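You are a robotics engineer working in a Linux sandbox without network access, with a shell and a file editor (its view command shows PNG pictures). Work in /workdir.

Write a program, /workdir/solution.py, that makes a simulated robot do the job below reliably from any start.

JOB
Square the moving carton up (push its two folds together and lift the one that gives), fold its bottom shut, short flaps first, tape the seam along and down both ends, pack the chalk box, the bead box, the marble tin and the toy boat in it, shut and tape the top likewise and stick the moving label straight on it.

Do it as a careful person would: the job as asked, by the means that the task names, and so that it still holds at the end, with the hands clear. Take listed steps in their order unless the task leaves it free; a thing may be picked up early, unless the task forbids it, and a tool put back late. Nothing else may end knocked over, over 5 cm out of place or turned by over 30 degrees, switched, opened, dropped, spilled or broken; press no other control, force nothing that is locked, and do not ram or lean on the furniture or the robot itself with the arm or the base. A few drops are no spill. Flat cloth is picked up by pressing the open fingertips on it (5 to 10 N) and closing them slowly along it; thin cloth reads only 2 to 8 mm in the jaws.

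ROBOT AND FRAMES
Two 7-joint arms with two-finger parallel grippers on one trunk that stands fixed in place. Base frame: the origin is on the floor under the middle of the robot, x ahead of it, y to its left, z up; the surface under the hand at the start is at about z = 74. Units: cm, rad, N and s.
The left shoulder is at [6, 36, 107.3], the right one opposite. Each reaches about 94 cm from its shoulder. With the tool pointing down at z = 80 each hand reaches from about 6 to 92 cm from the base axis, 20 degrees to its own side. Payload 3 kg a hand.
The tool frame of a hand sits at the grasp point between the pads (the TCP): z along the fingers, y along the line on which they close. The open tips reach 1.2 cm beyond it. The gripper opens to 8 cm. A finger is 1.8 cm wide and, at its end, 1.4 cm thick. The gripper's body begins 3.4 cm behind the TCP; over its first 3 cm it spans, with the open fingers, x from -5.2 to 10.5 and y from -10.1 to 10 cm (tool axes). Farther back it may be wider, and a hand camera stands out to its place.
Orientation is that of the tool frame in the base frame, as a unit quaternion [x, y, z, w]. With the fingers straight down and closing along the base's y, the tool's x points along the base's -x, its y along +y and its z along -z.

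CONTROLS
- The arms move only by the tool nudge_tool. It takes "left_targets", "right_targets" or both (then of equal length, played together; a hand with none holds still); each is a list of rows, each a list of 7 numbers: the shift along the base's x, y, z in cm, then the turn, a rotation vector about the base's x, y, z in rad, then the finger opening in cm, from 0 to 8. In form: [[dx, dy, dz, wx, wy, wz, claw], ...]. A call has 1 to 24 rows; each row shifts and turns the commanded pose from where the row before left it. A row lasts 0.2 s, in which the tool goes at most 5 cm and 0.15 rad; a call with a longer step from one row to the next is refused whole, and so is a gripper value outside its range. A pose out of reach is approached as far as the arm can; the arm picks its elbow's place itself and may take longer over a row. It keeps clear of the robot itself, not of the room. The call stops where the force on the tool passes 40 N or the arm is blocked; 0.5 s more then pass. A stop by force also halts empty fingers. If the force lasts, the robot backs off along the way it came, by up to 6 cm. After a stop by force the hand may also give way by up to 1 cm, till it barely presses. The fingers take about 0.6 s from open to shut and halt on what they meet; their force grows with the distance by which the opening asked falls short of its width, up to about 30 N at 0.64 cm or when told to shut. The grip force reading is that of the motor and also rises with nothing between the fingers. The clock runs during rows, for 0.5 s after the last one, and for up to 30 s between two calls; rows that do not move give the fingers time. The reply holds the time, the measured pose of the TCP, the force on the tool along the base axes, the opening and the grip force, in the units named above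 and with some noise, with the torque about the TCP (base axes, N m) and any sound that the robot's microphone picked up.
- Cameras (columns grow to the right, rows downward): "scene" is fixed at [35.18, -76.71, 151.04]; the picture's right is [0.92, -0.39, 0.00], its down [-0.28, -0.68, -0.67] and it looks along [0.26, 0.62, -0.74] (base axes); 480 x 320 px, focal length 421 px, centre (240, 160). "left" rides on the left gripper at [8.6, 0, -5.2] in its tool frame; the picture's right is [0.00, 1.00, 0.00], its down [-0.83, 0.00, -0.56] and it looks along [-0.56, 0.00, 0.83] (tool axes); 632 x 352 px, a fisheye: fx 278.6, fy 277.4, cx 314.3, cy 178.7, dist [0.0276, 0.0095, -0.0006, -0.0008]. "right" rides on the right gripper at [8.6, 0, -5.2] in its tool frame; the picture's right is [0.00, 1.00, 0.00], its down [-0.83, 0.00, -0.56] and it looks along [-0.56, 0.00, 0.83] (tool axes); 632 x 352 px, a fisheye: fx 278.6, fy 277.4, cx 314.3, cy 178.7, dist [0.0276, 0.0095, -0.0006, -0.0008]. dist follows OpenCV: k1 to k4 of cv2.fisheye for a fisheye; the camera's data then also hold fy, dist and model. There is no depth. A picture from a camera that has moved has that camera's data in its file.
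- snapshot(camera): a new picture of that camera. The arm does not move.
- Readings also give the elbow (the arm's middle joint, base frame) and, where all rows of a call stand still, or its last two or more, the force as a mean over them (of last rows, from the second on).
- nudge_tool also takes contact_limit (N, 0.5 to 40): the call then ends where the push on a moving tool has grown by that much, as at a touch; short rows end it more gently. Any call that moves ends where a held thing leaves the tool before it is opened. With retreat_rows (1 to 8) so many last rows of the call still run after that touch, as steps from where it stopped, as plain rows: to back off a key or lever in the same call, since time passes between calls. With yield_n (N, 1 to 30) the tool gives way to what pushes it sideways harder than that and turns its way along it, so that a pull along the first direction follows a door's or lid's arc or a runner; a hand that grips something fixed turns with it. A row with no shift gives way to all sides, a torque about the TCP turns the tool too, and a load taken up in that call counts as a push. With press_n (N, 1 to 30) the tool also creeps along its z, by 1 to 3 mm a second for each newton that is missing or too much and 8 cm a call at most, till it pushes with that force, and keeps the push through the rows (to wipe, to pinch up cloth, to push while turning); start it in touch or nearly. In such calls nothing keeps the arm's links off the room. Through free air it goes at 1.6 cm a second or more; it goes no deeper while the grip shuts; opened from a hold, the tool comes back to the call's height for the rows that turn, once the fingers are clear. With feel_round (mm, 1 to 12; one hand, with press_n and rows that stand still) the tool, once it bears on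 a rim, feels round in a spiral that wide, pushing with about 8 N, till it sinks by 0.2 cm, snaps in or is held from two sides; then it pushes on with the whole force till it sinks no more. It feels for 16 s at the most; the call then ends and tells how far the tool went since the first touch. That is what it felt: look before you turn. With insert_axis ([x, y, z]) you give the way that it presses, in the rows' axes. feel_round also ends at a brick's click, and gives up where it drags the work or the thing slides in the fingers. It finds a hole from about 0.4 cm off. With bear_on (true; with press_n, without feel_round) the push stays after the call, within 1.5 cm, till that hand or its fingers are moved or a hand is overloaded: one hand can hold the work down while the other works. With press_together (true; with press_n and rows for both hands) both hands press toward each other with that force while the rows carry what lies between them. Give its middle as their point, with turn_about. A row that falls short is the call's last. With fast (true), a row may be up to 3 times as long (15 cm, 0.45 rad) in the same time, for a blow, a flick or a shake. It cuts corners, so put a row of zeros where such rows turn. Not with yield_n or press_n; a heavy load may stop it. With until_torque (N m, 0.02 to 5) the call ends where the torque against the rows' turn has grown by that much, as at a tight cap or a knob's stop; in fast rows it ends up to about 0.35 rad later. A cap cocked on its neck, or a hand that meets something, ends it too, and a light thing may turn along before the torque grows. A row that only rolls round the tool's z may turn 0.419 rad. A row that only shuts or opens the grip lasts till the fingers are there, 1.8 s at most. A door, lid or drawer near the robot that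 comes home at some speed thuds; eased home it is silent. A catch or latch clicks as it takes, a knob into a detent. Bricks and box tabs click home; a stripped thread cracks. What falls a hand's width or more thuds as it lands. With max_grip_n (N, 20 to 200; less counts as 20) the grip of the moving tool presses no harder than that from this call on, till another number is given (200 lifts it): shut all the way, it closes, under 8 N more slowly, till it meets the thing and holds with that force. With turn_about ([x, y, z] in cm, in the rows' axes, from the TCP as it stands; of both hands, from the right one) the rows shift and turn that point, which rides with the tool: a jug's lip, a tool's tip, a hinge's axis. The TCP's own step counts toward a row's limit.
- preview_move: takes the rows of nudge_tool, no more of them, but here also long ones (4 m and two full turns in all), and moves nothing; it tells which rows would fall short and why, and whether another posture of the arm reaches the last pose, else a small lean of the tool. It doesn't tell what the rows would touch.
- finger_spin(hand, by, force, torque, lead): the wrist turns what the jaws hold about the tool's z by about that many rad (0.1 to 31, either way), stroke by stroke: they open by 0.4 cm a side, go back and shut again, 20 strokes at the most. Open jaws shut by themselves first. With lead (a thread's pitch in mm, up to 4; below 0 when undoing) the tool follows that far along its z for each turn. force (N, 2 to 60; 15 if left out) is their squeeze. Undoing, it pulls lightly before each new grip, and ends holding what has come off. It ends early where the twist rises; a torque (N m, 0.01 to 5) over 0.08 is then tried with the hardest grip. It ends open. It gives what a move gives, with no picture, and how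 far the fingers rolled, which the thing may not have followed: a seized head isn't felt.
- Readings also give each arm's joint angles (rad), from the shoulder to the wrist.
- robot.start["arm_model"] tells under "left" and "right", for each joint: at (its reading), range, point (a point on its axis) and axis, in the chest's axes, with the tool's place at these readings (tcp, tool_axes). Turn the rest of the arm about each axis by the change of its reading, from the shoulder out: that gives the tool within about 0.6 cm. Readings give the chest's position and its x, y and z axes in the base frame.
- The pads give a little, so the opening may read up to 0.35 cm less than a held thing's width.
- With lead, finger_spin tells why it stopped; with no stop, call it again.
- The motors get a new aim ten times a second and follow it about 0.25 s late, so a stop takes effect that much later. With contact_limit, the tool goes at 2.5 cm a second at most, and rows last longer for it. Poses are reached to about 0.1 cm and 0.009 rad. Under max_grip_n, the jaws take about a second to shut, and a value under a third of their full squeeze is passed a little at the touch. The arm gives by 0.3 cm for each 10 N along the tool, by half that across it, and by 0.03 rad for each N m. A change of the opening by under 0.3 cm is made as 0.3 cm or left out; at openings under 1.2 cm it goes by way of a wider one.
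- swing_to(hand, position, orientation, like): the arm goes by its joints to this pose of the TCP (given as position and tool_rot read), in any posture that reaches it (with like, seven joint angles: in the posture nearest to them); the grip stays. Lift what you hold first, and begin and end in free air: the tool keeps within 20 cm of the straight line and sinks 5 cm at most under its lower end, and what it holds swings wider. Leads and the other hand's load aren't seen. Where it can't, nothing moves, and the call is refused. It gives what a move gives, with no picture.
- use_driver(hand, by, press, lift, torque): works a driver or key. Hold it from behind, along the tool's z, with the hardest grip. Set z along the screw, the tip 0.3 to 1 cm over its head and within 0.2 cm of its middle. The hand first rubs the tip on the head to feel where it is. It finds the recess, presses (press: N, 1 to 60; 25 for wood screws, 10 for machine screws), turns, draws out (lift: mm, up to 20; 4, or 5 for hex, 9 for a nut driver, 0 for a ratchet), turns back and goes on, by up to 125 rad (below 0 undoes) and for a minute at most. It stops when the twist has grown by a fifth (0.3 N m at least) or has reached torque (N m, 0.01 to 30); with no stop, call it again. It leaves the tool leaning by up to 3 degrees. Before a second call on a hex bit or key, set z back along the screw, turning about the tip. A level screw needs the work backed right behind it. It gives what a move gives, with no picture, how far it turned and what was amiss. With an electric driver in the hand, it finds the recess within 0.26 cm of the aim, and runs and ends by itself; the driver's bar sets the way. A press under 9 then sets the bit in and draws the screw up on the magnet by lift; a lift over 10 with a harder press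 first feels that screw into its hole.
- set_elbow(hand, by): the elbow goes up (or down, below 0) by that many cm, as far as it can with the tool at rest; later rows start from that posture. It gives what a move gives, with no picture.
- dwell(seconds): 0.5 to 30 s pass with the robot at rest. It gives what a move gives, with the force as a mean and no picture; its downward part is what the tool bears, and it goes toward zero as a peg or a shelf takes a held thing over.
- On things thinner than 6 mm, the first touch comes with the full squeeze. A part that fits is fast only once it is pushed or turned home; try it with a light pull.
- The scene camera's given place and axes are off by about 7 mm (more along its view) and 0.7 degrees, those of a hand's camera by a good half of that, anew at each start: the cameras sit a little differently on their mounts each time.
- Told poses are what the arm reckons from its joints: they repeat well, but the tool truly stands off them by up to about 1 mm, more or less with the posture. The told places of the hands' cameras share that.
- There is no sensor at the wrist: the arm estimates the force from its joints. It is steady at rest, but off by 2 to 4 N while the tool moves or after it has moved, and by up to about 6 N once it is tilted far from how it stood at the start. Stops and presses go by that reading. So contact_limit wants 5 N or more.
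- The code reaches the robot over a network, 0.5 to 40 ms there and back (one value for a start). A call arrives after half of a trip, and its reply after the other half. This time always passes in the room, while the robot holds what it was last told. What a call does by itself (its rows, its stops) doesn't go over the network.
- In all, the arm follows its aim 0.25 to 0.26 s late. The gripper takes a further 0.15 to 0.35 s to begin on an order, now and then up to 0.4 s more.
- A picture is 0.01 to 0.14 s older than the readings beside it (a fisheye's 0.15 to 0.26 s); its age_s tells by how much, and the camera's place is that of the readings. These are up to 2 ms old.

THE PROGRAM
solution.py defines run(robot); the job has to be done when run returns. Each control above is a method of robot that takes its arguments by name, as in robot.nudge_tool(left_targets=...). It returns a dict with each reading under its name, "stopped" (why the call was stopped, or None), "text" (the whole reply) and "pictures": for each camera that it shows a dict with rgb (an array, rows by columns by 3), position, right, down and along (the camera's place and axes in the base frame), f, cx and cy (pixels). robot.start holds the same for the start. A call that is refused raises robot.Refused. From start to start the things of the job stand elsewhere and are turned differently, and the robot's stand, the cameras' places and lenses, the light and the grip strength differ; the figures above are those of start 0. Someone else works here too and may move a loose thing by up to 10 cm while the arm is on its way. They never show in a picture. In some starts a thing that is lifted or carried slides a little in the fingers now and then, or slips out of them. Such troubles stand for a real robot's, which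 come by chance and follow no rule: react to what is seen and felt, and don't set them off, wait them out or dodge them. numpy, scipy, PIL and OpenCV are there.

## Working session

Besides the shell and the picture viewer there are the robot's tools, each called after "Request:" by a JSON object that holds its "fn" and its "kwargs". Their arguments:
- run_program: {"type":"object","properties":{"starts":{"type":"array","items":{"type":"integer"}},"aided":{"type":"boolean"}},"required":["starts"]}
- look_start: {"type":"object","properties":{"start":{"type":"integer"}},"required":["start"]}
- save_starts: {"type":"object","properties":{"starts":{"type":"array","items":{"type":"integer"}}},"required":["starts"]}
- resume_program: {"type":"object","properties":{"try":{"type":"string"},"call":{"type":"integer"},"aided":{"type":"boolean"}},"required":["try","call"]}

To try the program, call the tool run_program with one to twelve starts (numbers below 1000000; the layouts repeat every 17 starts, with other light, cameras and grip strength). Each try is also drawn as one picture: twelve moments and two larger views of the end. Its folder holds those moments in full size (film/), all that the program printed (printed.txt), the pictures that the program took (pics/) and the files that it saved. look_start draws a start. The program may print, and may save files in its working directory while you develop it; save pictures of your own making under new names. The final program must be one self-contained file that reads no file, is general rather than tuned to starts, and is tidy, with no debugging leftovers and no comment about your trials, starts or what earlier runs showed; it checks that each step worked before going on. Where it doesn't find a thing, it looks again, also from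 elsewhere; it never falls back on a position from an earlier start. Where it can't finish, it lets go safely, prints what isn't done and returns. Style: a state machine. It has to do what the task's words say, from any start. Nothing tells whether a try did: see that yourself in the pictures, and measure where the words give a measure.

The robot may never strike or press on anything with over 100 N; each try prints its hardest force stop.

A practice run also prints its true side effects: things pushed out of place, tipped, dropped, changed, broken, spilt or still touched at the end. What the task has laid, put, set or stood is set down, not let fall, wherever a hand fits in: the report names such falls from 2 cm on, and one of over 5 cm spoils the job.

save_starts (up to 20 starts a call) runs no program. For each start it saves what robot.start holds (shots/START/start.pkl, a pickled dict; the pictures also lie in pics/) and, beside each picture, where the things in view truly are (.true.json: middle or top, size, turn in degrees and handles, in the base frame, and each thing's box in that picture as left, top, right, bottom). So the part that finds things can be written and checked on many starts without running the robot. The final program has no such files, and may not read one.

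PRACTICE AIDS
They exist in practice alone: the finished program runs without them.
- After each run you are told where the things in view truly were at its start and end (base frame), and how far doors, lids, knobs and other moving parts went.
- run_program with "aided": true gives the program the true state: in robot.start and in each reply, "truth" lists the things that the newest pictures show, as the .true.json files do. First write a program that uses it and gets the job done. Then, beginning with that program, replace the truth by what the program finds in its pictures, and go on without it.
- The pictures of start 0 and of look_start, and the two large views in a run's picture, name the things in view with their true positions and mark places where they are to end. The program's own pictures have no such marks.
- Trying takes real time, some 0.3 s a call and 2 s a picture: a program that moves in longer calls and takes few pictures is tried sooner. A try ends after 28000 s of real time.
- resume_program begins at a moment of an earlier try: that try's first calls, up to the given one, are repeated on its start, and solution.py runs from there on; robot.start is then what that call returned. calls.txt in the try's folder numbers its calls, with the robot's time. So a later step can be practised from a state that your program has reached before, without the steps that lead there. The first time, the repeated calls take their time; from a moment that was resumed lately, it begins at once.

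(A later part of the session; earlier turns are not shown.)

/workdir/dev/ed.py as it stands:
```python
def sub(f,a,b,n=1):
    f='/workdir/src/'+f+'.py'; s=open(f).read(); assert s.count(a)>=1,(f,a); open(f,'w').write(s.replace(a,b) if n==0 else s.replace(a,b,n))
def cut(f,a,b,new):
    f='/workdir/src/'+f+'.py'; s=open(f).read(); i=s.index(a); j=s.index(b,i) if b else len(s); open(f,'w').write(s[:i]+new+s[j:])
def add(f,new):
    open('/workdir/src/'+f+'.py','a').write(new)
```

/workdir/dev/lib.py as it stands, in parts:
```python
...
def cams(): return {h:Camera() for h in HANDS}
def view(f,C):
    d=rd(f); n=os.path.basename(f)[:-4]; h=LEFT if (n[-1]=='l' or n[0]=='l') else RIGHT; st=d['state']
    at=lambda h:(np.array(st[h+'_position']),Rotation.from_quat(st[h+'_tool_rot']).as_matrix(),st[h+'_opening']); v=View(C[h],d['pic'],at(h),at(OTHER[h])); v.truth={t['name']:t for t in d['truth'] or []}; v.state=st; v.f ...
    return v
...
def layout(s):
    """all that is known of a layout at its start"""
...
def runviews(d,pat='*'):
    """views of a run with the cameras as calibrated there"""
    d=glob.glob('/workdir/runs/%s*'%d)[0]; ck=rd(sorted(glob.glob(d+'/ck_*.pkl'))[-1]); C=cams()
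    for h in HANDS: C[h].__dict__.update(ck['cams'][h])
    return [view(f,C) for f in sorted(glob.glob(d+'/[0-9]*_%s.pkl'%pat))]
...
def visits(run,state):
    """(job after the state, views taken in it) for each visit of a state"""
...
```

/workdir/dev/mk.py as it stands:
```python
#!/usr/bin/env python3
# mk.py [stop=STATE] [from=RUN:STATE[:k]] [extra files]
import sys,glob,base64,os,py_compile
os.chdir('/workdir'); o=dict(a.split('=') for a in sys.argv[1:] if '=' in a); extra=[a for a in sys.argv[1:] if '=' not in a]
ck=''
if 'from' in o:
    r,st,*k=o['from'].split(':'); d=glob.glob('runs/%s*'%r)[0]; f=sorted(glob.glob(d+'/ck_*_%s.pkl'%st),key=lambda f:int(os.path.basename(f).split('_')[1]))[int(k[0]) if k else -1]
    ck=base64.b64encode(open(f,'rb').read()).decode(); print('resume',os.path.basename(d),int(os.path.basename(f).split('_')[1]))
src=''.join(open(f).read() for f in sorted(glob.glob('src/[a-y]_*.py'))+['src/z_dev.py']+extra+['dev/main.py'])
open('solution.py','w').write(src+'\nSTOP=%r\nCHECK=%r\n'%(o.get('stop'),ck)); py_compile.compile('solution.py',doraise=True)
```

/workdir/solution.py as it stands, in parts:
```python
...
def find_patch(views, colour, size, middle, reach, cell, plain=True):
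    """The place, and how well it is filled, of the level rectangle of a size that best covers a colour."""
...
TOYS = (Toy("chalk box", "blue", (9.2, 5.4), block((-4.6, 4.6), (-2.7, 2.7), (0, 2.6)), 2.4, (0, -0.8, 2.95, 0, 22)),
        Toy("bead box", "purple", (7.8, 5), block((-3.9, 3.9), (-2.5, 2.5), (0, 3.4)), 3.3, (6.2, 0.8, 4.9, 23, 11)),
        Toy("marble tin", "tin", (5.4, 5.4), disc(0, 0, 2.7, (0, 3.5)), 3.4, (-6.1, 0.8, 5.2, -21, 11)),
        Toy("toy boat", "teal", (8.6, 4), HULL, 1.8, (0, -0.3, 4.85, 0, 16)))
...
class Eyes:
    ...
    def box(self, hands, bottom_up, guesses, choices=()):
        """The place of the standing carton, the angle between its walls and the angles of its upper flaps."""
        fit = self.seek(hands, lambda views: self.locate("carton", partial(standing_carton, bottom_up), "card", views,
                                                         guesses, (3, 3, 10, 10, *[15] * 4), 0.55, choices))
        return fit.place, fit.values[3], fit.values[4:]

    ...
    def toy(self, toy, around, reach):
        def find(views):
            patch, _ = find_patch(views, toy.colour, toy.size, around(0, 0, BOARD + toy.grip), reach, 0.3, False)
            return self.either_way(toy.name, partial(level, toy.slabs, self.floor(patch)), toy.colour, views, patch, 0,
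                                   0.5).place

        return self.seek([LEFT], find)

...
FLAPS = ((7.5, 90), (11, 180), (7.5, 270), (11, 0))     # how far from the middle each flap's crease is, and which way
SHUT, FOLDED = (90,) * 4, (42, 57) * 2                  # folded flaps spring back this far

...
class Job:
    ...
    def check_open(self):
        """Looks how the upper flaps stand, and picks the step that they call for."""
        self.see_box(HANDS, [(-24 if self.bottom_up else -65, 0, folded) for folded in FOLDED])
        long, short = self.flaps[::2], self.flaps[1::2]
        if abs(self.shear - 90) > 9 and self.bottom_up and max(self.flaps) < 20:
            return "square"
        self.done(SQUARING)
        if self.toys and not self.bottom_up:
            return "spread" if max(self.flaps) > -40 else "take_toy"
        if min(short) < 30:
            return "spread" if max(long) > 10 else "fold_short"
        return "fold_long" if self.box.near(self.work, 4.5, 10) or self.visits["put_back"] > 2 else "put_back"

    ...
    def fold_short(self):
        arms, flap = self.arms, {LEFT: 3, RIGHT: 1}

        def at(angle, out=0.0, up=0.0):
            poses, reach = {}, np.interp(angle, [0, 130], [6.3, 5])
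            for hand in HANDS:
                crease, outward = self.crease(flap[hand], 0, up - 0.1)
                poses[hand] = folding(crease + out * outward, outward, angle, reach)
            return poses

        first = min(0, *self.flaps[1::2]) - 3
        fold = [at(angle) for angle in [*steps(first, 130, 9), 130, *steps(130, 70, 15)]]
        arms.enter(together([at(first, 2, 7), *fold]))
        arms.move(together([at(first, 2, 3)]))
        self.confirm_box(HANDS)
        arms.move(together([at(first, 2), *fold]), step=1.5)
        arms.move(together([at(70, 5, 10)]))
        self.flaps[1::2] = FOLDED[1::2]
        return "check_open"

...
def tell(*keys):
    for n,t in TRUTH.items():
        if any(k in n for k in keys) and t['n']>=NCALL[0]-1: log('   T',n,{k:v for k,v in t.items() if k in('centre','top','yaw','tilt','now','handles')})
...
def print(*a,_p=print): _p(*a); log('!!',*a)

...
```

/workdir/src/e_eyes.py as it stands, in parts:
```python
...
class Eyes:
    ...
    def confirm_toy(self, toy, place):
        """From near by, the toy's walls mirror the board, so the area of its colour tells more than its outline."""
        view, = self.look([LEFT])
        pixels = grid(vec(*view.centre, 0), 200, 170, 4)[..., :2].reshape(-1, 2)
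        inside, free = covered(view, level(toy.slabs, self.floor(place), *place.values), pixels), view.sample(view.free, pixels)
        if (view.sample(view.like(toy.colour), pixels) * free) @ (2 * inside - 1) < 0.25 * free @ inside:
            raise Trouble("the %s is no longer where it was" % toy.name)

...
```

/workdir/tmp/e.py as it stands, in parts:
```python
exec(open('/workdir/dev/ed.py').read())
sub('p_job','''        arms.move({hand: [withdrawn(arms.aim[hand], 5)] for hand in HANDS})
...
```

```bash
cd /workdir; cat > tmp/e1.py <<'E'
exec(open('/workdir/dev/ed.py').read())
sub('e_eyes','< 0.25 * free @ inside','< 0.35 * free @ inside')
sub('p_job','[(-24 if self.bottom_up else -65, 0, folded) for folded in FOLDED]','[(-24 if self.bottom_up else -65, 0, *FOLDED)] * 4')
sub('p_job','SHUT, FOLDED = (90,) * 4, (42, 57) * 2                  # folded flaps spring back this far','SHUT, FOLDED = (90,) * 4, (42, 57)                      # long and short flaps spring back this far')
sub('p_job','self.flaps[1::2] = FOLDED[1::2]','self.flaps[1::2] = FOLDED[1]')
add('z_dev','''
def _conft(self,toy,*a,_o=Eyes.confirm_toy):
    try: return _o(self,toy,*a)
    finally: tell(toy.name)
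Eyes.confirm_toy=_conft
''')
E
python3 tmp/e1.py; python3 dev/mk.py; python3 dev/names.py solution.py; cat > tmp/t8.py <<'E'
exec(open('/workdir/dev/lib.py').read())
for run in ('068_start58','068_start56','068_start69'):
    V=runviews(run,'survey_?'); C=cams(); V=[view(v.file,C) for v in V[:2]]; e=Eyes.__new__(Eyes); print([(f.values,round(f.agreement,2)) for f in e.layout(V)])
for run in ('068_start57','068_start60','066_start53'):
  for state,col,size,h,cell in (('take_gun','red',(13,2.6),5,.4),('take_label','green',(2.8,7.6),8.6,.3)):
    for j,views in list(visits(run,state))[:1]:
        if views: p,f=find_patch(views[:1],col,size,j.boards['brown'](0,0,h),26,cell); print(run,state,np.array(p.values),f)
  for j,views in visits(run,'check_toy'):
      if views: print(run,[ '%.2f'%find_patch(views[:1],t.colour,(3,2.5),j.box(0,0,4),14,.4,False)[1] for t in TOYS])
E
python3 tmp/t8.py
```

```text
undefined set()
no attr {'__dict__'}
unused {'run', 'json', 'row', 'time', 'sys'}
[(array([ 49. ,  -4.4, -80.3]), np.float64(0.91)), (array([ 52.8,  36.6, -81.4]), np.float64(0.84)), (array([ 51.6, -40. ,   1.4]), np.float64(0.57))]
[(array([ 53. , -12.7, -91.5]), np.float64(0.98)), (array([56. , 31. , -5.4]), np.float64(0.88)), (array([ 56.6, -51. ,  -0.9]), np.float64(0.73))]
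[(array([ 68.2, -14.9, -83.9]), np.float64(0.92)), (array([69.9, 25.4, 80.2]), np.float64(0.82)), (array([ 73.6, -50.7,   0.2]), np.float64(0.82))]
068_start57 take_gun [ 59.1 -35.1   0. ] 0.7160680890083313
068_start57 ['0.00', '0.00', '0.00', '0.00']
068_start57 ['0.87', '0.00', '0.00', '0.00']
068_start57 ['0.89', '0.87', '0.00', '0.00']
068_start57 ['0.88', '0.88', '0.00', '0.00']
068_start57 ['0.88', '0.87', '0.00', '0.00']
068_start57 ['0.89', '0.87', '0.00', '0.00']
068_start57 ['0.89', '0.87', '0.00', '0.00']
068_start57 ['0.89', '0.87', '0.00', '0.00']
068_start60 take_gun [ 51.  -38.7   0. ] 0.7581929564476013
068_start60 ['0.87', '0.00', '0.00', '0.00']
068_start60 ['0.88', '0.00', '0.00', '0.00']
068_start60 ['0.88', '0.88', '0.00', '0.00']
068_start60 ['0.87', '0.88', '0.00', '0.00']
068_start60 ['0.89', '0.88', '0.00', '0.00']
068_start60 ['0.86', '0.88', '0.00', '0.00']
068_start60 ['0.85', '0.89', '0.00', '0.00']
068_start60 ['0.88', '0.89', '0.00', '0.00']
066_start53 take_gun [ 46.2 -31.3   0. ] 0.7937511801719666
066_start53 ['0.86', '0.00', '0.00', '0.00']
066_start53 ['0.87', '0.88', '0.00', '0.00']
066_start53 ['0.87', '0.87', '0.80', '0.00']
066_start53 ['0.22', '0.88', '0.77', '0.92']
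```

Request:
{"fn": "run_program", "kwargs": {"starts": [86,76,75,72,73,79,80,81,83,84], "aided": true}}

```text
start 86: the program ran to its end; ended at 704 s after 541 calls; force stops 0; side effects: none; picture: runs/069_start86/film.png
truly, at the start (base frame, cm): moving carton middle [67.8, -7.1, 74.2], turned -84.0 degrees; chalk box middle [78.0, 14.8, 76.4], turned 77.0 degrees; moving carton inside top [63.4, -7.5, 81.8], turned -84.0 degrees; bead box middle [72.9, 36.9, 76.8], turned 77.0 degrees; marble tin middle [71.6, 26.8, 76.8], turned -10.0 degrees; toy boat middle [80.9, 30.1, 77.0], turned 76.0 degrees; moving label middle [80.7, -58.0, 82.6], turned -90.0 degrees; moving carton back bottom flap middle [60.5, -22.9, 75.1], turned to 0.0 degrees (shut 90.0, open 0.0); small yellow play board middle [70.0, 25.7, 74.5], turned -10.0 degrees; moving carton back wall middle [69.4, -22.0, 75.1], turned to 178.0 degrees (shut 90.0, open 0.0); red tape gun middle [73.6, -41.6, 78.0], turned 0.0 degrees; moving carton front bottom flap middle [59.0, -8.0, 74.2], turned to 0.0 degrees (shut 90.0, open 0.0); moving carton back top flap middle [78.2, -21.1, 75.1], turned to 0.0 degrees (shut 90.0, open 0.0); moving carton left bottom flap middle [59.0, -4.5, 74.8], turned to 0.0 degrees (shut 90.0, open 0.0); moving carton left wall middle [67.5, -3.6, 74.8], turned to 2.0 degrees (shut 90.0, open 0.0); small brown play board middle [73.7, -50.1, 74.5], turned -90.0 degrees
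truly, at the end (base frame, cm): moving carton middle [70.4, -7.7, 79.2], turned -63.0 degrees; moving label middle [60.8, -13.3, 84.7], turned 27.0 degrees; moving carton right top flap middle [66.9, -18.1, 84.0], turned to 89.7 degrees (shut 90.0, open 0.0); moving carton left top flap middle [60.5, -4.8, 84.0], turned to 89.7 degrees (shut 90.0, open 0.0); moving carton back top flap middle [60.4, -13.4, 84.5], turned to 88.8 degrees (shut 90.0, open 0.0); moving carton front top flap middle [67.0, -9.4, 84.4], turned to 89.4 degrees (shut 90.0, open 0.0); moving carton right wall middle [68.7, -21.4, 79.3], turned to 87.7 degrees (shut 90.0, open 0.0); moving carton left wall middle [58.6, -1.5, 79.3], turned to 87.7 degrees (shut 90.0, open 0.0); moving carton back wall middle [56.9, -15.2, 79.4], turned to 92.3 degrees (shut 90.0, open 0.0); red tape gun middle [74.6, -41.3, 78.0], turned 0.0 degrees; small brown play board middle [73.8, -50.2, 74.5], turned -90.0 degrees; small yellow play board middle [70.1, 25.9, 74.5], turned -9.0 degrees
truly, parts that move: moving carton back bottom flap turns from 90 (shut) to 0 (open) degrees: 0 at the start, -28.1 to 89.4 on the way, 89.4 at the end; moving carton back wall turns from 90 (shut) to 0 (open) degrees: 178 at the start, 78.9 to 178 on the way, 92.3 at the end; moving carton front bottom flap turns from 90 (shut) to 0 (open) degrees: 0 at the start, -29.3 to 89.4 on the way, 89.4 at the end; moving carton back top flap turns from 90 (shut) to 0 (open) degrees: 0 at the start, -127.9 to 89.2 on the way, 88.8 at the end; moving carton left bottom flap turns from 90 (shut) to 0 (open) degrees: 0 at the start, 0 to 97.5 on the way, 89.7 at the end; moving carton left wall turns from 90 (shut) to 0 (open) degrees: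 2 at the start, 2 to 101.1 on the way, 87.7 at the end; moving carton left top flap turns from 90 (shut) to 0 (open) degrees: 0 at the start, -122.8 to 99 on the way, 89.7 at the end; moving carton front top flap turns from 90 (shut) to 0 (open) degrees: 0 at the start, -124.3 to 89.4 on the way, 89.4 at the end
In take_toy: what was held has slipped out

start 76: the program ran to its end; ended at 757 s after 586 calls; force stops 0; side effects: none; picture: runs/069_start76/film.png
truly, at the start (base frame, cm): moving carton middle [71.0, -7.5, 74.2], turned -90.0 degrees; chalk box middle [83.8, 19.6, 76.4], turned 84.0 degrees; moving carton inside top [66.5, -7.5, 81.8], turned -90.0 degrees; bead box middle [76.2, 41.0, 76.8], turned 84.0 degrees; marble tin middle [76.1, 30.8, 76.8], turned -3.0 degrees; toy boat middle [84.9, 35.1, 77.0], turned 83.0 degrees; moving label middle [79.0, -59.8, 82.6], turned -90.0 degrees; moving carton back bottom flap middle [62.1, -22.5, 75.1], turned to 0.0 degrees (shut 90.0, open 0.0); moving carton back wall middle [71.0, -22.5, 75.1], turned to 178.0 degrees (shut 90.0, open 0.0); moving carton back top flap middle [79.9, -22.5, 75.1], turned to 0.0 degrees (shut 90.0, open 0.0); moving carton front bottom flap middle [62.1, -7.5, 74.2], turned to 0.0 degrees (shut 90.0, open 0.0); red tape gun middle [71.9, -43.5, 78.0], turned 0.0 degrees; moving carton left bottom flap middle [62.5, -4.0, 74.8], turned to 0.0 degrees (shut 90.0, open 0.0); moving carton left wall middle [71.0, -4.0, 74.8], turned to 2.0 degrees (shut 90.0, open 0.0); small yellow play board middle [74.6, 29.6, 74.5], turned -3.0 degrees; moving carton front top flap middle [79.9, -7.5, 74.2], turned to 0.0 degrees (shut 90.0, open 0.0)
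truly, at the end (base frame, cm): moving carton middle [68.6, -4.5, 79.2], turned -60.0 degrees; moving label middle [59.4, -10.4, 84.5], turned 30.0 degrees; moving carton left top flap middle [58.6, -2.1, 84.0], turned to 89.8 degrees (shut 90.0, open 0.0); moving carton right top flap middle [65.7, -15.0, 84.0], turned to 89.8 degrees (shut 90.0, open 0.0); moving carton front top flap middle [65.3, -6.4, 84.3], turned to 90.1 degrees (shut 90.0, open 0.0); moving carton back top flap middle [59.0, -10.8, 84.4], turned to 90.0 degrees (shut 90.0, open 0.0); moving carton left wall middle [56.5, 1.1, 79.3], turned to 87.5 degrees (shut 90.0, open 0.0); moving carton right wall middle [67.8, -18.3, 79.3], turned to 87.5 degrees (shut 90.0, open 0.0); moving carton back wall middle [55.7, -12.7, 79.3], turned to 92.5 degrees (shut 90.0, open 0.0); red tape gun middle [71.5, -43.0, 78.0], turned 1.0 degrees; moving carton leaflet middle [106.0, -15.0, 87.3], turned -90.0 degrees
truly, parts that move: moving carton back bottom flap turns from 90 (shut) to 0 (open) degrees: 0 at the start, -27.2 to 89.8 on the way, 89.8 at the end; moving carton back wall turns from 90 (shut) to 0 (open) degrees: 178 at the start, 75.2 to 178 on the way, 92.5 at the end; moving carton back top flap turns from 90 (shut) to 0 (open) degrees: 0 at the start, -126.3 to 90.1 on the way, 90 at the end; moving carton front bottom flap turns from 90 (shut) to 0 (open) degrees: 0 at the start, -28.6 to 89.7 on the way, 89.7 at the end; moving carton left bottom flap turns from 90 (shut) to 0 (open) degrees: 0 at the start, -0.4 to 96.5 on the way, 89.7 at the end; moving carton left wall turns from 90 (shut) to 0 (open) degrees: 2 at the start, 2 to 104.8 on the way, 87.5 at the end; moving carton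 front top flap turns from 90 (shut) to 0 (open) degrees: 0 at the start, -123.3 to 90.3 on the way, 90.1 at the end; moving carton left top flap turns from 90 (shut) to 0 (open) degrees: 0 at the start, -122.7 to 93.5 on the way, 89.8 at the end
In aim_gun: the right arm cannot follow the seam
In take_toy: a move ended early (stopped in row 9 (left hand): the force on the tool changed by as much as was asked; the commanded pose now lies on the row's line, as far along as the tool got)

start 75: the program ran to its end; ended at 725 s after 544 calls; force stops 0; side effects: none; picture: runs/069_start75/film.png
truly, at the start (base frame, cm): moving carton middle [47.8, 3.0, 74.2], turned -80.0 degrees; chalk box middle [63.7, 28.8, 76.4], turned 96.0 degrees; moving carton inside top [43.4, 2.3, 81.8], turned -80.0 degrees; bead box middle [51.7, 48.1, 76.8], turned 96.0 degrees; marble tin middle [53.7, 38.1, 76.8], turned 9.0 degrees; toy boat middle [61.4, 44.2, 77.0], turned 95.0 degrees; moving label middle [59.0, -47.7, 82.6], turned -88.0 degrees; moving carton back wall middle [50.4, -11.7, 75.1], turned to 178.0 degrees (shut 90.0, open 0.0); moving carton back top flap middle [59.1, -10.2, 75.1], turned to 0.0 degrees (shut 90.0, open 0.0); moving carton back bottom flap middle [41.6, -13.3, 75.1], turned to 0.0 degrees (shut 90.0, open 0.0); moving carton front top flap middle [56.6, 4.5, 74.2], turned to 0.0 degrees (shut 90.0, open 0.0); red tape gun middle [51.4, -31.6, 78.0], turned 2.0 degrees; moving carton left wall middle [47.2, 6.5, 74.8], turned to 2.0 degrees (shut 90.0, open 0.0); moving carton left top flap middle [55.6, 7.9, 74.8], turned to 0.0 degrees (shut 90.0, open 0.0); moving carton front bottom flap middle [39.1, 1.5,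 74.2], turned to 0.0 degrees (shut 90.0, open 0.0); moving carton left bottom flap middle [38.9, 5.0, 74.8], turned to 0.0 degrees (shut 90.0, open 0.0)
truly, at the end (base frame, cm): moving carton middle [64.3, -3.8, 79.2], turned -57.0 degrees; moving label middle [55.3, -10.2, 84.8], turned 33.0 degrees; moving carton left top flap middle [54.2, -1.9, 84.1], turned to 89.8 degrees (shut 90.0, open 0.0); moving carton right top flap middle [62.0, -14.5, 84.1], turned to 89.8 degrees (shut 90.0, open 0.0); moving carton back top flap middle [55.0, -10.5, 84.6], turned to 89.7 degrees (shut 90.0, open 0.0); moving carton front top flap middle [61.2, -5.9, 84.4], turned to 90.1 degrees (shut 90.0, open 0.0); moving carton left wall middle [51.9, 1.1, 79.4], turned to 87.6 degrees (shut 90.0, open 0.0); moving carton right wall middle [64.1, -17.7, 79.4], turned to 87.6 degrees (shut 90.0, open 0.0); moving carton back wall middle [51.7, -12.7, 79.6], turned to 92.4 degrees (shut 90.0, open 0.0); red tape gun middle [51.3, -31.7, 78.0], turned 1.0 degrees; moving carton leaflet middle [82.3, 5.7, 87.3], turned -92.0 degrees; label feeder middle [61.7, -47.6, 78.8], turned -88.0 degrees; small brown play board middle [51.9, -40.1, 74.5], turned -88.0 degrees
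truly, parts that move: moving carton back wall turns from 90 (shut) to 0 (open) degrees: 178 at the start, 80.9 to 178 on the way, 92.4 at the end; moving carton back top flap turns from 90 (shut) to 0 (open) degrees: 0 at the start, -128.5 to 90.2 on the way, 89.7 at the end; moving carton back bottom flap turns from 90 (shut) to 0 (open) degrees: 0 at the start, -26.7 to 88.7 on the way, 88.7 at the end; moving carton front top flap turns from 90 (shut) to 0 (open) degrees: 0 at the start, -125.4 to 90.2 on the way, 90.1 at the end; moving carton left wall turns from 90 (shut) to 0 (open) degrees: 2 at the start, 2 to 99.1 on the way, 87.6 at the end; moving carton left top flap turns from 90 (shut) to 0 (open) degrees: 0 at the start, -124.1 to 103.8 on the way, 89.8 at the end; moving carton front bottom flap turns from 90 (shut) to 0 (open) degrees: 0 at the start, -28.8 to 88.7 on the way, 88.7 at the end; moving carton left bottom flap turns from 90 (shut) to 0 (open) degrees: 0 at the start, 0 to 96.1 on the way, 89.6 at the end

start 72: the program ran to its end; ended at 714 s after 544 calls; force stops 0; side effects: none; picture: runs/069_start72/film.png
truly, at the start (base frame, cm): moving carton middle [56.8, 9.7, 74.2], turned -86.0 degrees; chalk box middle [46.0, 53.0, 76.4], turned -101.0 degrees; moving carton inside top [52.3, 9.4, 81.8], turned -86.0 degrees; bead box middle [51.9, 31.1, 76.8], turned -101.0 degrees; marble tin middle [52.8, 41.2, 76.8], turned 172.0 degrees; toy boat middle [43.7, 37.6, 77.0], turned -102.0 degrees; moving label middle [66.1, -41.3, 82.6], turned -87.0 degrees; small yellow play board middle [54.4, 42.3, 74.5], turned 172.0 degrees; moving carton back bottom flap middle [49.1, -5.9, 75.1], turned to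 0.0 degrees (shut 90.0, open 0.0); moving carton back wall middle [57.9, -5.2, 75.1], turned to 178.0 degrees (shut 90.0, open 0.0); red tape gun middle [58.0, -25.4, 78.0], turned 3.0 degrees; moving carton back top flap middle [66.8, -4.5, 75.1], turned to 0.0 degrees (shut 90.0, open 0.0); moving carton front bottom flap middle [47.9, 9.0, 74.2], turned to 0.0 degrees (shut 90.0, open 0.0); moving carton left bottom flap middle [48.1, 12.6, 74.8], turned to 0.0 degrees (shut 90.0, open 0.0); moving carton left wall middle [56.5, 13.2, 74.8], turned to 2.0 degrees (shut 90.0, open 0.0); moving carton front top flap middle [65.6, 10.4, 74.2], turned to 0.0 degrees (shut 90.0, open 0.0)
truly, at the end (base frame, cm): moving carton middle [64.0, 3.5, 79.2], turned -52.0 degrees; moving label middle [55.6, -3.7, 84.5], turned 38.0 degrees; moving carton left top flap middle [53.7, 4.4, 83.9], turned to 89.7 degrees (shut 90.0, open 0.0); moving carton right top flap middle [62.6, -7.4, 83.9], turned to 89.7 degrees (shut 90.0, open 0.0); moving carton back top flap middle [55.3, -4.1, 84.3], turned to 89.7 degrees (shut 90.0, open 0.0); moving carton front top flap middle [61.0, 1.1, 84.3], turned to 89.9 degrees (shut 90.0, open 0.0); moving carton left wall middle [51.3, 7.3, 79.2], turned to 87.5 degrees (shut 90.0, open 0.0); moving carton right wall middle [65.0, -10.3, 79.2], turned to 87.5 degrees (shut 90.0, open 0.0); moving carton back wall middle [52.3, -6.4, 79.2], turned to 92.5 degrees (shut 90.0, open 0.0); red tape gun middle [57.6, -25.4, 78.0], turned 4.0 degrees; small brown play board middle [58.7, -34.0, 74.5], turned -87.0 degrees; moving carton leaflet middle [95.7, 3.7, 87.3], turned -88.0 degrees; label feeder middle [68.8, -41.2, 78.8], turned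 -87.0 degrees
truly, parts that move: moving carton back bottom flap turns from 90 (shut) to 0 (open) degrees: 0 at the start, -27.2 to 90.3 on the way, 90 at the end; moving carton back wall turns from 90 (shut) to 0 (open) degrees: 178 at the start, 78.8 to 178 on the way, 92.5 at the end; moving carton back top flap turns from 90 (shut) to 0 (open) degrees: 0 at the start, -125.9 to 89.9 on the way, 89.7 at the end; moving carton front bottom flap turns from 90 (shut) to 0 (open) degrees: 0 at the start, -28.1 to 90.1 on the way, 90 at the end; moving carton left bottom flap turns from 90 (shut) to 0 (open) degrees: 0 at the start, -1.1 to 96.7 on the way, 89.7 at the end; moving carton left wall turns from 90 (shut) to 0 (open) degrees: 2 at the start, 2 to 101.2 on the way, 87.5 at the end; moving carton front top flap turns from 90 (shut) to 0 (open) degrees: 0 at the start, -123.9 to 90 on the way, 89.9 at the end; moving carton left top flap turns from 90 (shut) to 0 (open) degrees: 0 at the start, -122.8 to 99.3 on the way, 89.7 at the end

start 73: the program ran to its end; ended at 700 s after 535 calls; force stops 0; side effects: none; picture: runs/069_start73/film.png
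truly, at the start (base frame, cm): moving carton middle [53.4, -5.2, 74.2], turned -92.0 degrees; chalk box middle [66.5, 39.9, 76.4], turned 172.0 degrees; moving carton inside top [48.9, -5.1, 81.8], turned -92.0 degrees; bead box middle [44.7, 33.2, 76.8], turned 172.0 degrees; marble tin middle [54.9, 32.6, 76.8], turned 85.0 degrees; toy boat middle [51.0, 41.6, 77.0], turned 171.0 degrees; moving label middle [63.4, -58.9, 82.6], turned -91.0 degrees; moving carton back wall middle [52.9, -20.2, 75.1], turned to 178.0 degrees (shut 90.0, open 0.0); moving carton back top flap middle [61.8, -20.5, 75.1], turned to 0.0 degrees (shut 90.0, open 0.0); moving carton right wall middle [52.8, -23.7, 74.4], turned to 2.0 degrees (shut 90.0, open 0.0); moving carton back bottom flap middle [44.0, -20.0, 75.1], turned to 0.0 degrees (shut 90.0, open 0.0); small yellow play board middle [56.1, 31.1, 74.5], turned 85.0 degrees; moving carton right bottom flap middle [44.3, -23.5, 74.4], turned to -0.0 degrees (shut 90.0, open 0.0); moving carton front top flap middle [62.2, -5.5, 74.2], turned to 0.0 degrees (shut 90.0, open 0.0); moving carton left wall middle [53.5, -1.7, 74.8], turned to 2.0 degrees (shut 90.0, open 0.0); moving carton left top flap middle [62.0, -2.0, 74.8], turned to 0.0 degrees (shut 90.0, open 0.0)
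truly, at the end (base frame, cm): moving carton middle [63.8, -5.4, 79.6], turned -58.0 degrees; moving label middle [54.8, -11.7, 84.6], turned 32.0 degrees; moving carton left top flap middle [53.6, -3.5, 84.1], turned to 89.9 degrees (shut 90.0, open 0.0); moving carton right top flap middle [61.2, -16.1, 84.1], turned to 89.9 degrees (shut 90.0, open 0.0); moving carton front top flap middle [60.5, -7.5, 84.5], turned to 90.2 degrees (shut 90.0, open 0.0); moving carton back top flap middle [54.3, -12.2, 84.4], turned to 90.1 degrees (shut 90.0, open 0.0); moving carton left wall middle [51.5, -0.3, 79.4], turned to 87.4 degrees (shut 90.0, open 0.0); moving carton right wall middle [63.5, -19.2, 79.4], turned to 87.4 degrees (shut 90.0, open 0.0); moving carton back wall middle [51.2, -14.2, 79.2], turned to 92.6 degrees (shut 90.0, open 0.0); red tape gun middle [56.5, -42.8, 78.0], turned -1.0 degrees; moving carton leaflet middle [97.2, -5.1, 87.3], turned -78.0 degrees
truly, parts that move: moving carton back wall turns from 90 (shut) to 0 (open) degrees: 178 at the start, 74.6 to 178 on the way, 92.6 at the end; moving carton back top flap turns from 90 (shut) to 0 (open) degrees: 0 at the start, -126.6 to 90.2 on the way, 90.1 at the end; moving carton right wall turns from 90 (shut) to 0 (open) degrees: 2 at the start, 2 to 105.4 on the way, 87.4 at the end; moving carton back bottom flap turns from 90 (shut) to 0 (open) degrees: 0 at the start, -24.5 to 89.3 on the way, 88.7 at the end; moving carton right bottom flap turns from 90 (shut) to 0 (open) degrees: -0 at the start, -1.5 to 91.7 on the way, 89.7 at the end; moving carton front top flap turns from 90 (shut) to 0 (open) degrees: 0 at the start, -128.3 to 90.3 on the way, 90.2 at the end; moving carton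 left wall turns from 90 (shut) to 0 (open) degrees: 2 at the start, 2 to 105.4 on the way, 87.4 at the end; moving carton left top flap turns from 90 (shut) to 0 (open) degrees: 0 at the start, -124.5 to 102.2 on the way, 89.9 at the end

start 79: the program ran to its end; ended at 771 s after 589 calls; force stops 1, the hardest at 40 N; side effects: none; picture: runs/069_start79/film.png
truly, at the start (base frame, cm): moving carton middle [61.1, -1.1, 74.2], turned -90.0 degrees; chalk box middle [52.5, 17.3, 76.4], turned -3.0 degrees; moving carton inside top [56.6, -1.1, 81.8], turned -90.0 degrees; bead box middle [73.5, 26.0, 76.8], turned -3.0 degrees; marble tin middle [63.3, 25.6, 76.8], turned -90.0 degrees; toy boat middle [68.1, 17.0, 77.0], turned -4.0 degrees; moving label middle [68.7, -52.0, 82.6], turned -93.0 degrees; red tape gun middle [62.3, -35.4, 78.0], turned -3.0 degrees; moving carton back wall middle [61.0, -16.1, 75.1], turned to 178.0 degrees (shut 90.0, open 0.0); moving carton back bottom flap middle [52.1, -16.1, 75.1], turned to 0.0 degrees (shut 90.0, open 0.0); small yellow play board middle [62.0, 27.0, 74.5], turned -90.0 degrees; moving carton back top flap middle [69.9, -16.2, 75.1], turned to 0.0 degrees (shut 90.0, open 0.0); small brown play board middle [62.1, -43.9, 74.5], turned -93.0 degrees; moving carton left wall middle [61.1, 2.4, 74.8], turned to 2.0 degrees (shut 90.0, open 0.0); moving carton front bottom flap middle [52.2, -1.1, 74.2], turned to 0.0 degrees (shut 90.0, open 0.0); moving carton left top flap middle [69.6, 2.3, 74.8], turned to 0.0 degrees (shut 90.0, open 0.0)
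truly, at the end (base frame, cm): moving carton middle [63.9, -4.9, 79.4], turned -58.0 degrees; moving label middle [54.6, -11.0, 84.6], turned 32.0 degrees; moving carton right top flap middle [61.2, -15.6, 84.0], turned to 89.7 degrees (shut 90.0, open 0.0); moving carton left top flap middle [53.7, -2.9, 84.0], turned to 89.7 degrees (shut 90.0, open 0.0); moving carton back top flap middle [54.3, -11.5, 84.4], turned to 89.6 degrees (shut 90.0, open 0.0); moving carton front top flap middle [60.6, -7.0, 84.4], turned to 89.9 degrees (shut 90.0, open 0.0); moving carton right wall middle [63.3, -18.7, 79.3], turned to 87.7 degrees (shut 90.0, open 0.0); moving carton left wall middle [51.6, 0.3, 79.3], turned to 87.7 degrees (shut 90.0, open 0.0); moving carton back wall middle [51.1, -13.5, 79.2], turned to 92.3 degrees (shut 90.0, open 0.0); red tape gun middle [62.0, -35.5, 78.0], turned -3.0 degrees; small brown play board middle [62.1, -43.9, 74.5], turned -92.0 degrees; label feeder middle [71.4, -52.1, 78.8], turned -92.0 degrees
truly, parts that move: moving carton back wall turns from 90 (shut) to 0 (open) degrees: 178 at the start, 75.9 to 178 on the way, 92.3 at the end; moving carton back bottom flap turns from 90 (shut) to 0 (open) degrees: 0 at the start, -27.5 to 89.3 on the way, 89.3 at the end; moving carton back top flap turns from 90 (shut) to 0 (open) degrees: 0 at the start, -127.3 to 89.7 on the way, 89.6 at the end; moving carton left wall turns from 90 (shut) to 0 (open) degrees: 2 at the start, 2 to 104.1 on the way, 87.7 at the end; moving carton front bottom flap turns from 90 (shut) to 0 (open) degrees: 0 at the start, -27.7 to 89.3 on the way, 89.3 at the end; moving carton left top flap turns from 90 (shut) to 0 (open) degrees: 0 at the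 start, -123.6 to 94.2 on the way, 89.7 at the end; moving carton front top flap turns from 90 (shut) to 0 (open) degrees: 0 at the start, -126.2 to 90 on the way, 89.9 at the end; moving carton left bottom flap turns from 90 (shut) to 0 (open) degrees: 0 at the start, 0 to 96.3 on the way, 89.7 at the end
In open_up: a move ended early (stopped in row 5 (left hand): the force on the tool passed its limit at 40 N (the readings are from after the stop); the commanded pose is now the measured one)

start 80: the program ran to its end; ended at 707 s after 545 calls; force stops 0; side effects: none; picture: runs/069_start80/film.png
truly, at the start (base frame, cm): moving carton middle [56.5, 1.2, 74.2], turned -95.0 degrees; chalk box middle [52.5, 22.3, 76.4], turned -3.0 degrees; moving carton inside top [52.0, 1.6, 81.8], turned -95.0 degrees; bead box middle [73.5, 31.0, 76.8], turned -3.0 degrees; marble tin middle [63.3, 30.6, 76.8], turned -90.0 degrees; toy boat middle [68.1, 22.0, 77.0], turned -4.0 degrees; moving label middle [69.9, -49.1, 82.6], turned -88.0 degrees; moving carton back wall middle [55.1, -13.7, 75.1], turned to 178.0 degrees (shut 90.0, open 0.0); moving carton back top flap middle [64.0, -14.5, 75.1], turned to 0.0 degrees (shut 90.0, open 0.0); moving carton back bottom flap middle [46.3, -12.9, 75.1], turned to 0.0 degrees (shut 90.0, open 0.0); red tape gun middle [62.3, -33.0, 78.0], turned 2.0 degrees; moving carton front top flap middle [65.3, 0.4, 74.2], turned to 0.0 degrees (shut 90.0, open 0.0); moving carton front bottom flap middle [47.6, 2.0, 74.2], turned to 0.0 degrees (shut 90.0, open 0.0); moving carton left wall middle [56.8, 4.7, 74.8], turned to 2.0 degrees (shut 90.0, open 0.0); small yellow play board middle [62.0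, 32.0, 74.5], turned -90.0 degrees; moving carton left top flap middle [65.2, 4.0, 74.8], turned to 0.0 degrees (shut 90.0, open 0.0)
truly, at the end (base frame, cm): moving carton middle [64.9, -4.2, 79.2], turned -57.0 degrees; moving label middle [55.9, -10.3, 84.7], turned 33.0 degrees; moving carton left top flap middle [54.8, -2.3, 84.1], turned to 89.9 degrees (shut 90.0, open 0.0); moving carton right top flap middle [62.6, -14.9, 84.1], turned to 89.9 degrees (shut 90.0, open 0.0); moving carton back top flap middle [55.6, -10.9, 84.6], turned to 90.2 degrees (shut 90.0, open 0.0); moving carton front top flap middle [61.8, -6.2, 84.4], turned to 90.2 degrees (shut 90.0, open 0.0); moving carton left wall middle [52.5, 0.8, 79.4], turned to 87.6 degrees (shut 90.0, open 0.0); moving carton right wall middle [64.6, -18.1, 79.4], turned to 87.6 degrees (shut 90.0, open 0.0); moving carton back wall middle [52.3, -13.0, 79.6], turned to 92.4 degrees (shut 90.0, open 0.0); red tape gun middle [62.4, -33.0, 78.0], turned 1.0 degrees; small brown play board middle [62.9, -41.5, 74.5], turned -88.0 degrees; moving carton leaflet middle [93.3, 0.6, 87.3], turned -94.0 degrees; label feeder middle [72.7, -49.0, 78.8], turned -88.0 degrees
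truly, parts that move: moving carton back wall turns from 90 (shut) to 0 (open) degrees: 178 at the start, 74.8 to 178 on the way, 92.4 at the end; moving carton back top flap turns from 90 (shut) to 0 (open) degrees: 0 at the start, -127.9 to 90.3 on the way, 90.2 at the end; moving carton back bottom flap turns from 90 (shut) to 0 (open) degrees: 0 at the start, -27.6 to 88.7 on the way, 88.7 at the end; moving carton front top flap turns from 90 (shut) to 0 (open) degrees: 0 at the start, -128.6 to 90.3 on the way, 90.2 at the end; moving carton front bottom flap turns from 90 (shut) to 0 (open) degrees: 0 at the start, -28.1 to 88.7 on the way, 88.7 at the end; moving carton left wall turns from 90 (shut) to 0 (open) degrees: 2 at the start, 2 to 105.2 on the way, 87.6 at the end; moving carton left top flap turns from 90 (shut) to 0 (open) degrees: 0 at the start, -127 to 96.7 on the way, 89.9 at the end; moving carton left bottom flap turns from 90 (shut) to 0 (open) degrees: 0 at the start, -1.3 to 97.2 on the way, 89.6 at the end

start 81: the program ran to its end; ended at 752 s after 564 calls; force stops 0; side effects: none; picture: runs/069_start81/film.png
truly, at the start (base frame, cm): moving carton middle [62.3, 4.7, 74.2], turned -114.0 degrees; chalk box middle [50.0, 27.3, 76.4], turned -3.0 degrees; moving carton inside top [58.3, 6.5, 81.8], turned -114.0 degrees; bead box middle [71.0, 35.9, 76.8], turned -3.0 degrees; marble tin middle [60.8, 35.5, 76.8], turned -90.0 degrees; toy boat middle [65.6, 26.9, 77.0], turned -4.0 degrees; moving label middle [72.4, -49.0, 82.6], turned -82.0 degrees; small yellow play board middle [59.5, 36.9, 74.5], turned -90.0 degrees; moving carton left bottom flap middle [56.0, 11.4, 74.8], turned to 0.0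 degrees (shut 90.0, open 0.0); moving carton back bottom flap middle [48.1, -5.3, 75.1], turned to 0.0 degrees (shut 90.0, open 0.0); moving carton front bottom flap middle [54.2, 8.3, 74.2], turned to 0.0 degrees (shut 90.0, open 0.0); moving carton back wall middle [56.2, -9.0, 75.1], turned to 178.0 degrees (shut 90.0, open 0.0); moving carton left wall middle [63.8, 7.9, 74.8], turned to 2.0 degrees (shut 90.0, open 0.0); moving carton back top flap middle [64.3, -12.6, 75.1], turned to 0.0 degrees (shut 90.0, open 0.0); moving carton left top flap middle [71.5, 4.4, 74.8], turned to 0.0 degrees (shut 90.0, open 0.0); moving carton front top flap middle [70.4, 1.1, 74.2], turned to 0.0 degrees (shut 90.0, open 0.0)
truly, at the end (base frame, cm): moving carton middle [64.3, 0.4, 79.2], turned -54.0 degrees; moving label middle [55.7, -6.4, 84.6], turned 36.0 degrees; moving carton left top flap middle [54.1, 1.8, 84.0], turned to 89.8 degrees (shut 90.0, open 0.0); moving carton right top flap middle [62.5, -10.3, 84.0], turned to 89.8 degrees (shut 90.0, open 0.0); moving carton front top flap middle [61.2, -1.8, 84.3], turned to 90.2 degrees (shut 90.0, open 0.0); moving carton back top flap middle [55.4, -6.8, 84.4], turned to 90.1 degrees (shut 90.0, open 0.0); moving carton left wall middle [51.7, 4.8, 79.3], turned to 87.4 degrees (shut 90.0, open 0.0); moving carton right wall middle [64.8, -13.4, 79.3], turned to 87.4 degrees (shut 90.0, open 0.0); moving carton back wall middle [52.2, -9.1, 79.4], turned to 92.6 degrees (shut 90.0, open 0.0); red tape gun middle [62.9, -33.7, 78.0], turned 8.0 degrees; small brown play board middle [64.5, -42.3, 74.5], turned -82.0 degrees
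truly, parts that move: moving carton left bottom flap turns from 90 (shut) to 0 (open) degrees: 0 at the start, -1 to 96.8 on the way, 89.7 at the end; moving carton back bottom flap turns from 90 (shut) to 0 (open) degrees: 0 at the start, -28.1 to 89.3 on the way, 89.3 at the end; moving carton front bottom flap turns from 90 (shut) to 0 (open) degrees: 0 at the start, -27.4 to 89.3 on the way, 89.3 at the end; moving carton back wall turns from 90 (shut) to 0 (open) degrees: 178 at the start, 75.8 to 178 on the way, 92.6 at the end; moving carton left wall turns from 90 (shut) to 0 (open) degrees: 2 at the start, 2 to 104.2 on the way, 87.4 at the end; moving carton back top flap turns from 90 (shut) to 0 (open) degrees: 0 at the start, -128.1 to 90.2 on the way, 90.1 at the end; moving carton left top flap turns from 90 (shut) to 0 (open) degrees: 0 at the start, -125.4 to 103.9 on the way, 89.8 at the end; moving carton front top flap turns from 90 (shut) to 0 (open) degrees: 0 at the start, -125.9 to 90.3 on the way, 90.2 at the end
In take_toy: the toy boat is no longer where it was

start 83: the program ran to its end; ended at 713 s after 561 calls; force stops 0; side effects: none; picture: runs/069_start83/film.png
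truly, at the start (base frame, cm): moving carton middle [61.0, 2.5, 74.2], turned -90.0 degrees; chalk box middle [51.3, 43.5, 76.4], turned -89.0 degrees; moving carton inside top [56.5, 2.5, 81.8], turned -90.0 degrees; bead box middle [61.5, 23.2, 76.8], turned -89.0 degrees; marble tin middle [60.4, 33.3, 76.8], turned -176.0 degrees; toy boat middle [52.1, 27.9, 77.0], turned -90.0 degrees; moving label middle [71.2, -46.3, 82.6], turned -86.0 degrees; small yellow play board middle [61.7, 34.7, 74.5], turned -176.0 degrees; red tape gun middle [62.8, -30.6, 78.0], turned 4.0 degrees; moving carton back wall middle [61.0, -12.5, 75.1], turned to 178.0 degrees (shut 90.0, open 0.0); moving carton back bottom flap middle [52.1, -12.5, 75.1], turned to 0.0 degrees (shut 90.0, open 0.0); moving carton back top flap middle [69.9, -12.5, 75.1], turned to 0.0 degrees (shut 90.0, open 0.0); small brown play board middle [63.6, -39.1, 74.5], turned -86.0 degrees; moving carton front bottom flap middle [52.1, 2.5, 74.2], turned to 0.0 degrees (shut 90.0, open 0.0); tennis ball middle [86.3, 47.0, 77.3], turned 83.0 degrees; moving carton front top flap middle [69.9, 2.5, 74.2], turned to 0.0 degrees (shut 90.0, open 0.0)
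truly, at the end (base frame, cm): moving carton middle [63.8, -3.6, 79.7], turned -57.0 degrees; moving label middle [54.7, -10.0, 84.6], turned 32.0 degrees; moving carton right top flap middle [61.3, -14.4, 84.2], turned to 89.7 degrees (shut 90.0, open 0.0); moving carton left top flap middle [53.5, -1.8, 84.2], turned to 89.7 degrees (shut 90.0, open 0.0); moving carton front top flap middle [60.4, -5.7, 84.6], turned to 90.0 degrees (shut 90.0, open 0.0); moving carton back top flap middle [54.3, -10.5, 84.4], turned to 89.9 degrees (shut 90.0, open 0.0); moving carton right wall middle [63.6, -17.4, 79.5], turned to 87.5 degrees (shut 90.0, open 0.0); moving carton left wall middle [51.4, 1.3, 79.5], turned to 87.5 degrees (shut 90.0, open 0.0); moving carton back wall middle [51.2, -12.5, 79.2], turned to 92.5 degrees (shut 90.0, open 0.0); red tape gun middle [62.5, -31.4, 78.0], turned 5.0 degrees; small brown play board middle [63.7, -39.1, 74.5], turned -85.0 degrees; label feeder middle [73.9, -46.1, 78.8], turned -85.0 degrees; moving carton leaflet middle [94.4, 2.3, 87.3], turned -81.0 degrees
truly, parts that move: moving carton back wall turns from 90 (shut) to 0 (open) degrees: 178 at the start, 77.6 to 178 on the way, 92.5 at the end; moving carton back bottom flap turns from 90 (shut) to 0 (open) degrees: 0 at the start, -27.3 to 88.3 on the way, 88.3 at the end; moving carton back top flap turns from 90 (shut) to 0 (open) degrees: 0 at the start, -130.1 to 90.3 on the way, 89.9 at the end; moving carton front bottom flap turns from 90 (shut) to 0 (open) degrees: 0 at the start, -28.6 to 88.7 on the way, 88.2 at the end; moving carton front top flap turns from 90 (shut) to 0 (open) degrees: 0 at the start, -126.3 to 90.3 on the way, 90 at the end;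 moving carton left wall turns from 90 (shut) to 0 (open) degrees: 2 at the start, 2 to 102.5 on the way, 87.5 at the end; moving carton left bottom flap turns from 90 (shut) to 0 (open) degrees: 0 at the start, -1.4 to 96.2 on the way, 89.6 at the end; moving carton left top flap turns from 90 (shut) to 0 (open) degrees: 0 at the start, -125.1 to 96.3 on the way, 89.7 at the end
In turn_over: a move ended early (out of reach)

start 84: the program ran to its end; ended at 710 s after 540 calls; force stops 0; side effects: none; picture: runs/069_start84/film.png
truly, at the start (base frame, cm): moving carton middle [56.5, 13.8, 74.2], turned -81.0 degrees; chalk box middle [52.4, 35.2, 76.4], turned -3.0 degrees; moving carton inside top [52.1, 13.2, 81.8], turned -81.0 degrees; bead box middle [73.3, 44.0, 76.8], turned -3.0 degrees; marble tin middle [63.1, 43.6, 76.8], turned -90.0 degrees; toy boat middle [68.0, 35.0, 77.0], turned -4.0 degrees; moving label middle [69.0, -36.6, 82.6], turned -90.0 degrees; moving carton back wall middle [58.9, -1.0, 75.1], turned to 178.0 degrees (shut 90.0, open 0.0); moving carton back bottom flap middle [50.1, -2.3, 75.1], turned to 0.0 degrees (shut 90.0, open 0.0); moving carton right wall middle [59.4, -4.5, 74.4], turned to 2.0 degrees (shut 90.0, open 0.0); moving carton right bottom flap middle [51.0, -5.7, 74.4], turned to -0.0 degrees (shut 90.0, open 0.0); moving carton back top flap middle [67.6, 0.4, 75.1], turned to 0.0 degrees (shut 90.0, open 0.0); red tape gun middle [61.8, -20.3, 78.0], turned 0.0 degrees; small yellow play board middle [61.8, 44.9, 74.5], turned -90.0 degrees; moving carton front bottom flap middle [47.8, 12.5, 74.2], turned to 0.0 degrees (shut 90.0, open 0.0); moving carton left bottom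 flap middle [47.6, 16.0, 74.8], turned to 0.0 degrees (shut 90.0, open 0.0)
truly, at the end (base frame, cm): moving carton middle [64.4, 10.0, 79.2], turned -43.0 degrees; moving label middle [57.2, 1.7, 84.9], turned 47.0 degrees; moving carton right top flap middle [64.7, -0.8, 84.2], turned to 89.9 degrees (shut 90.0, open 0.0); moving carton left top flap middle [54.2, 9.6, 84.2], turned to 89.9 degrees (shut 90.0, open 0.0); moving carton back top flap middle [57.1, 1.4, 84.7], turned to 90.2 degrees (shut 90.0, open 0.0); moving carton front top flap middle [61.9, 7.4, 84.4], turned to 90.2 degrees (shut 90.0, open 0.0); moving carton left wall middle [51.2, 11.9, 79.5], turned to 87.5 degrees (shut 90.0, open 0.0); moving carton right wall middle [67.5, -3.5, 79.5], turned to 87.5 degrees (shut 90.0, open 0.0); moving carton back wall middle [54.3, -1.5, 79.8], turned to 92.5 degrees (shut 90.0, open 0.0); red tape gun middle [61.7, -19.8, 78.0], turned 1.0 degrees; small brown play board middle [62.0, -28.8, 74.5], turned -90.0 degrees; label feeder middle [71.6, -36.6, 78.8], turned -90.0 degrees; moving carton leaflet middle [100.7, 11.0, 87.3], turned -81.0 degrees
truly, parts that move: moving carton back wall turns from 90 (shut) to 0 (open) degrees: 178 at the start, 74.8 to 178 on the way, 92.5 at the end; moving carton back bottom flap turns from 90 (shut) to 0 (open) degrees: 0 at the start, -28.3 to 87.8 on the way, 87.8 at the end; moving carton right wall turns from 90 (shut) to 0 (open) degrees: 2 at the start, 2 to 105.2 on the way, 87.5 at the end; moving carton right bottom flap turns from 90 (shut) to 0 (open) degrees: -0 at the start, -0.1 to 94.8 on the way, 89.6 at the end; moving carton back top flap turns from 90 (shut) to 0 (open) degrees: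 0 at the start, -128.6 to 90.3 on the way, 90.2 at the end; moving carton front bottom flap turns from 90 (shut) to 0 (open) degrees: 0 at the start, -26.9 to 88.1 on the way, 87.8 at the end; moving carton left bottom flap turns from 90 (shut) to 0 (open) degrees: 0 at the start, -1.5 to 95.4 on the way, 89.6 at the end; moving carton left wall turns from 90 (shut) to 0 (open) degrees: 2 at the start, 2 to 105.2 on the way, 87.5 at the end
```

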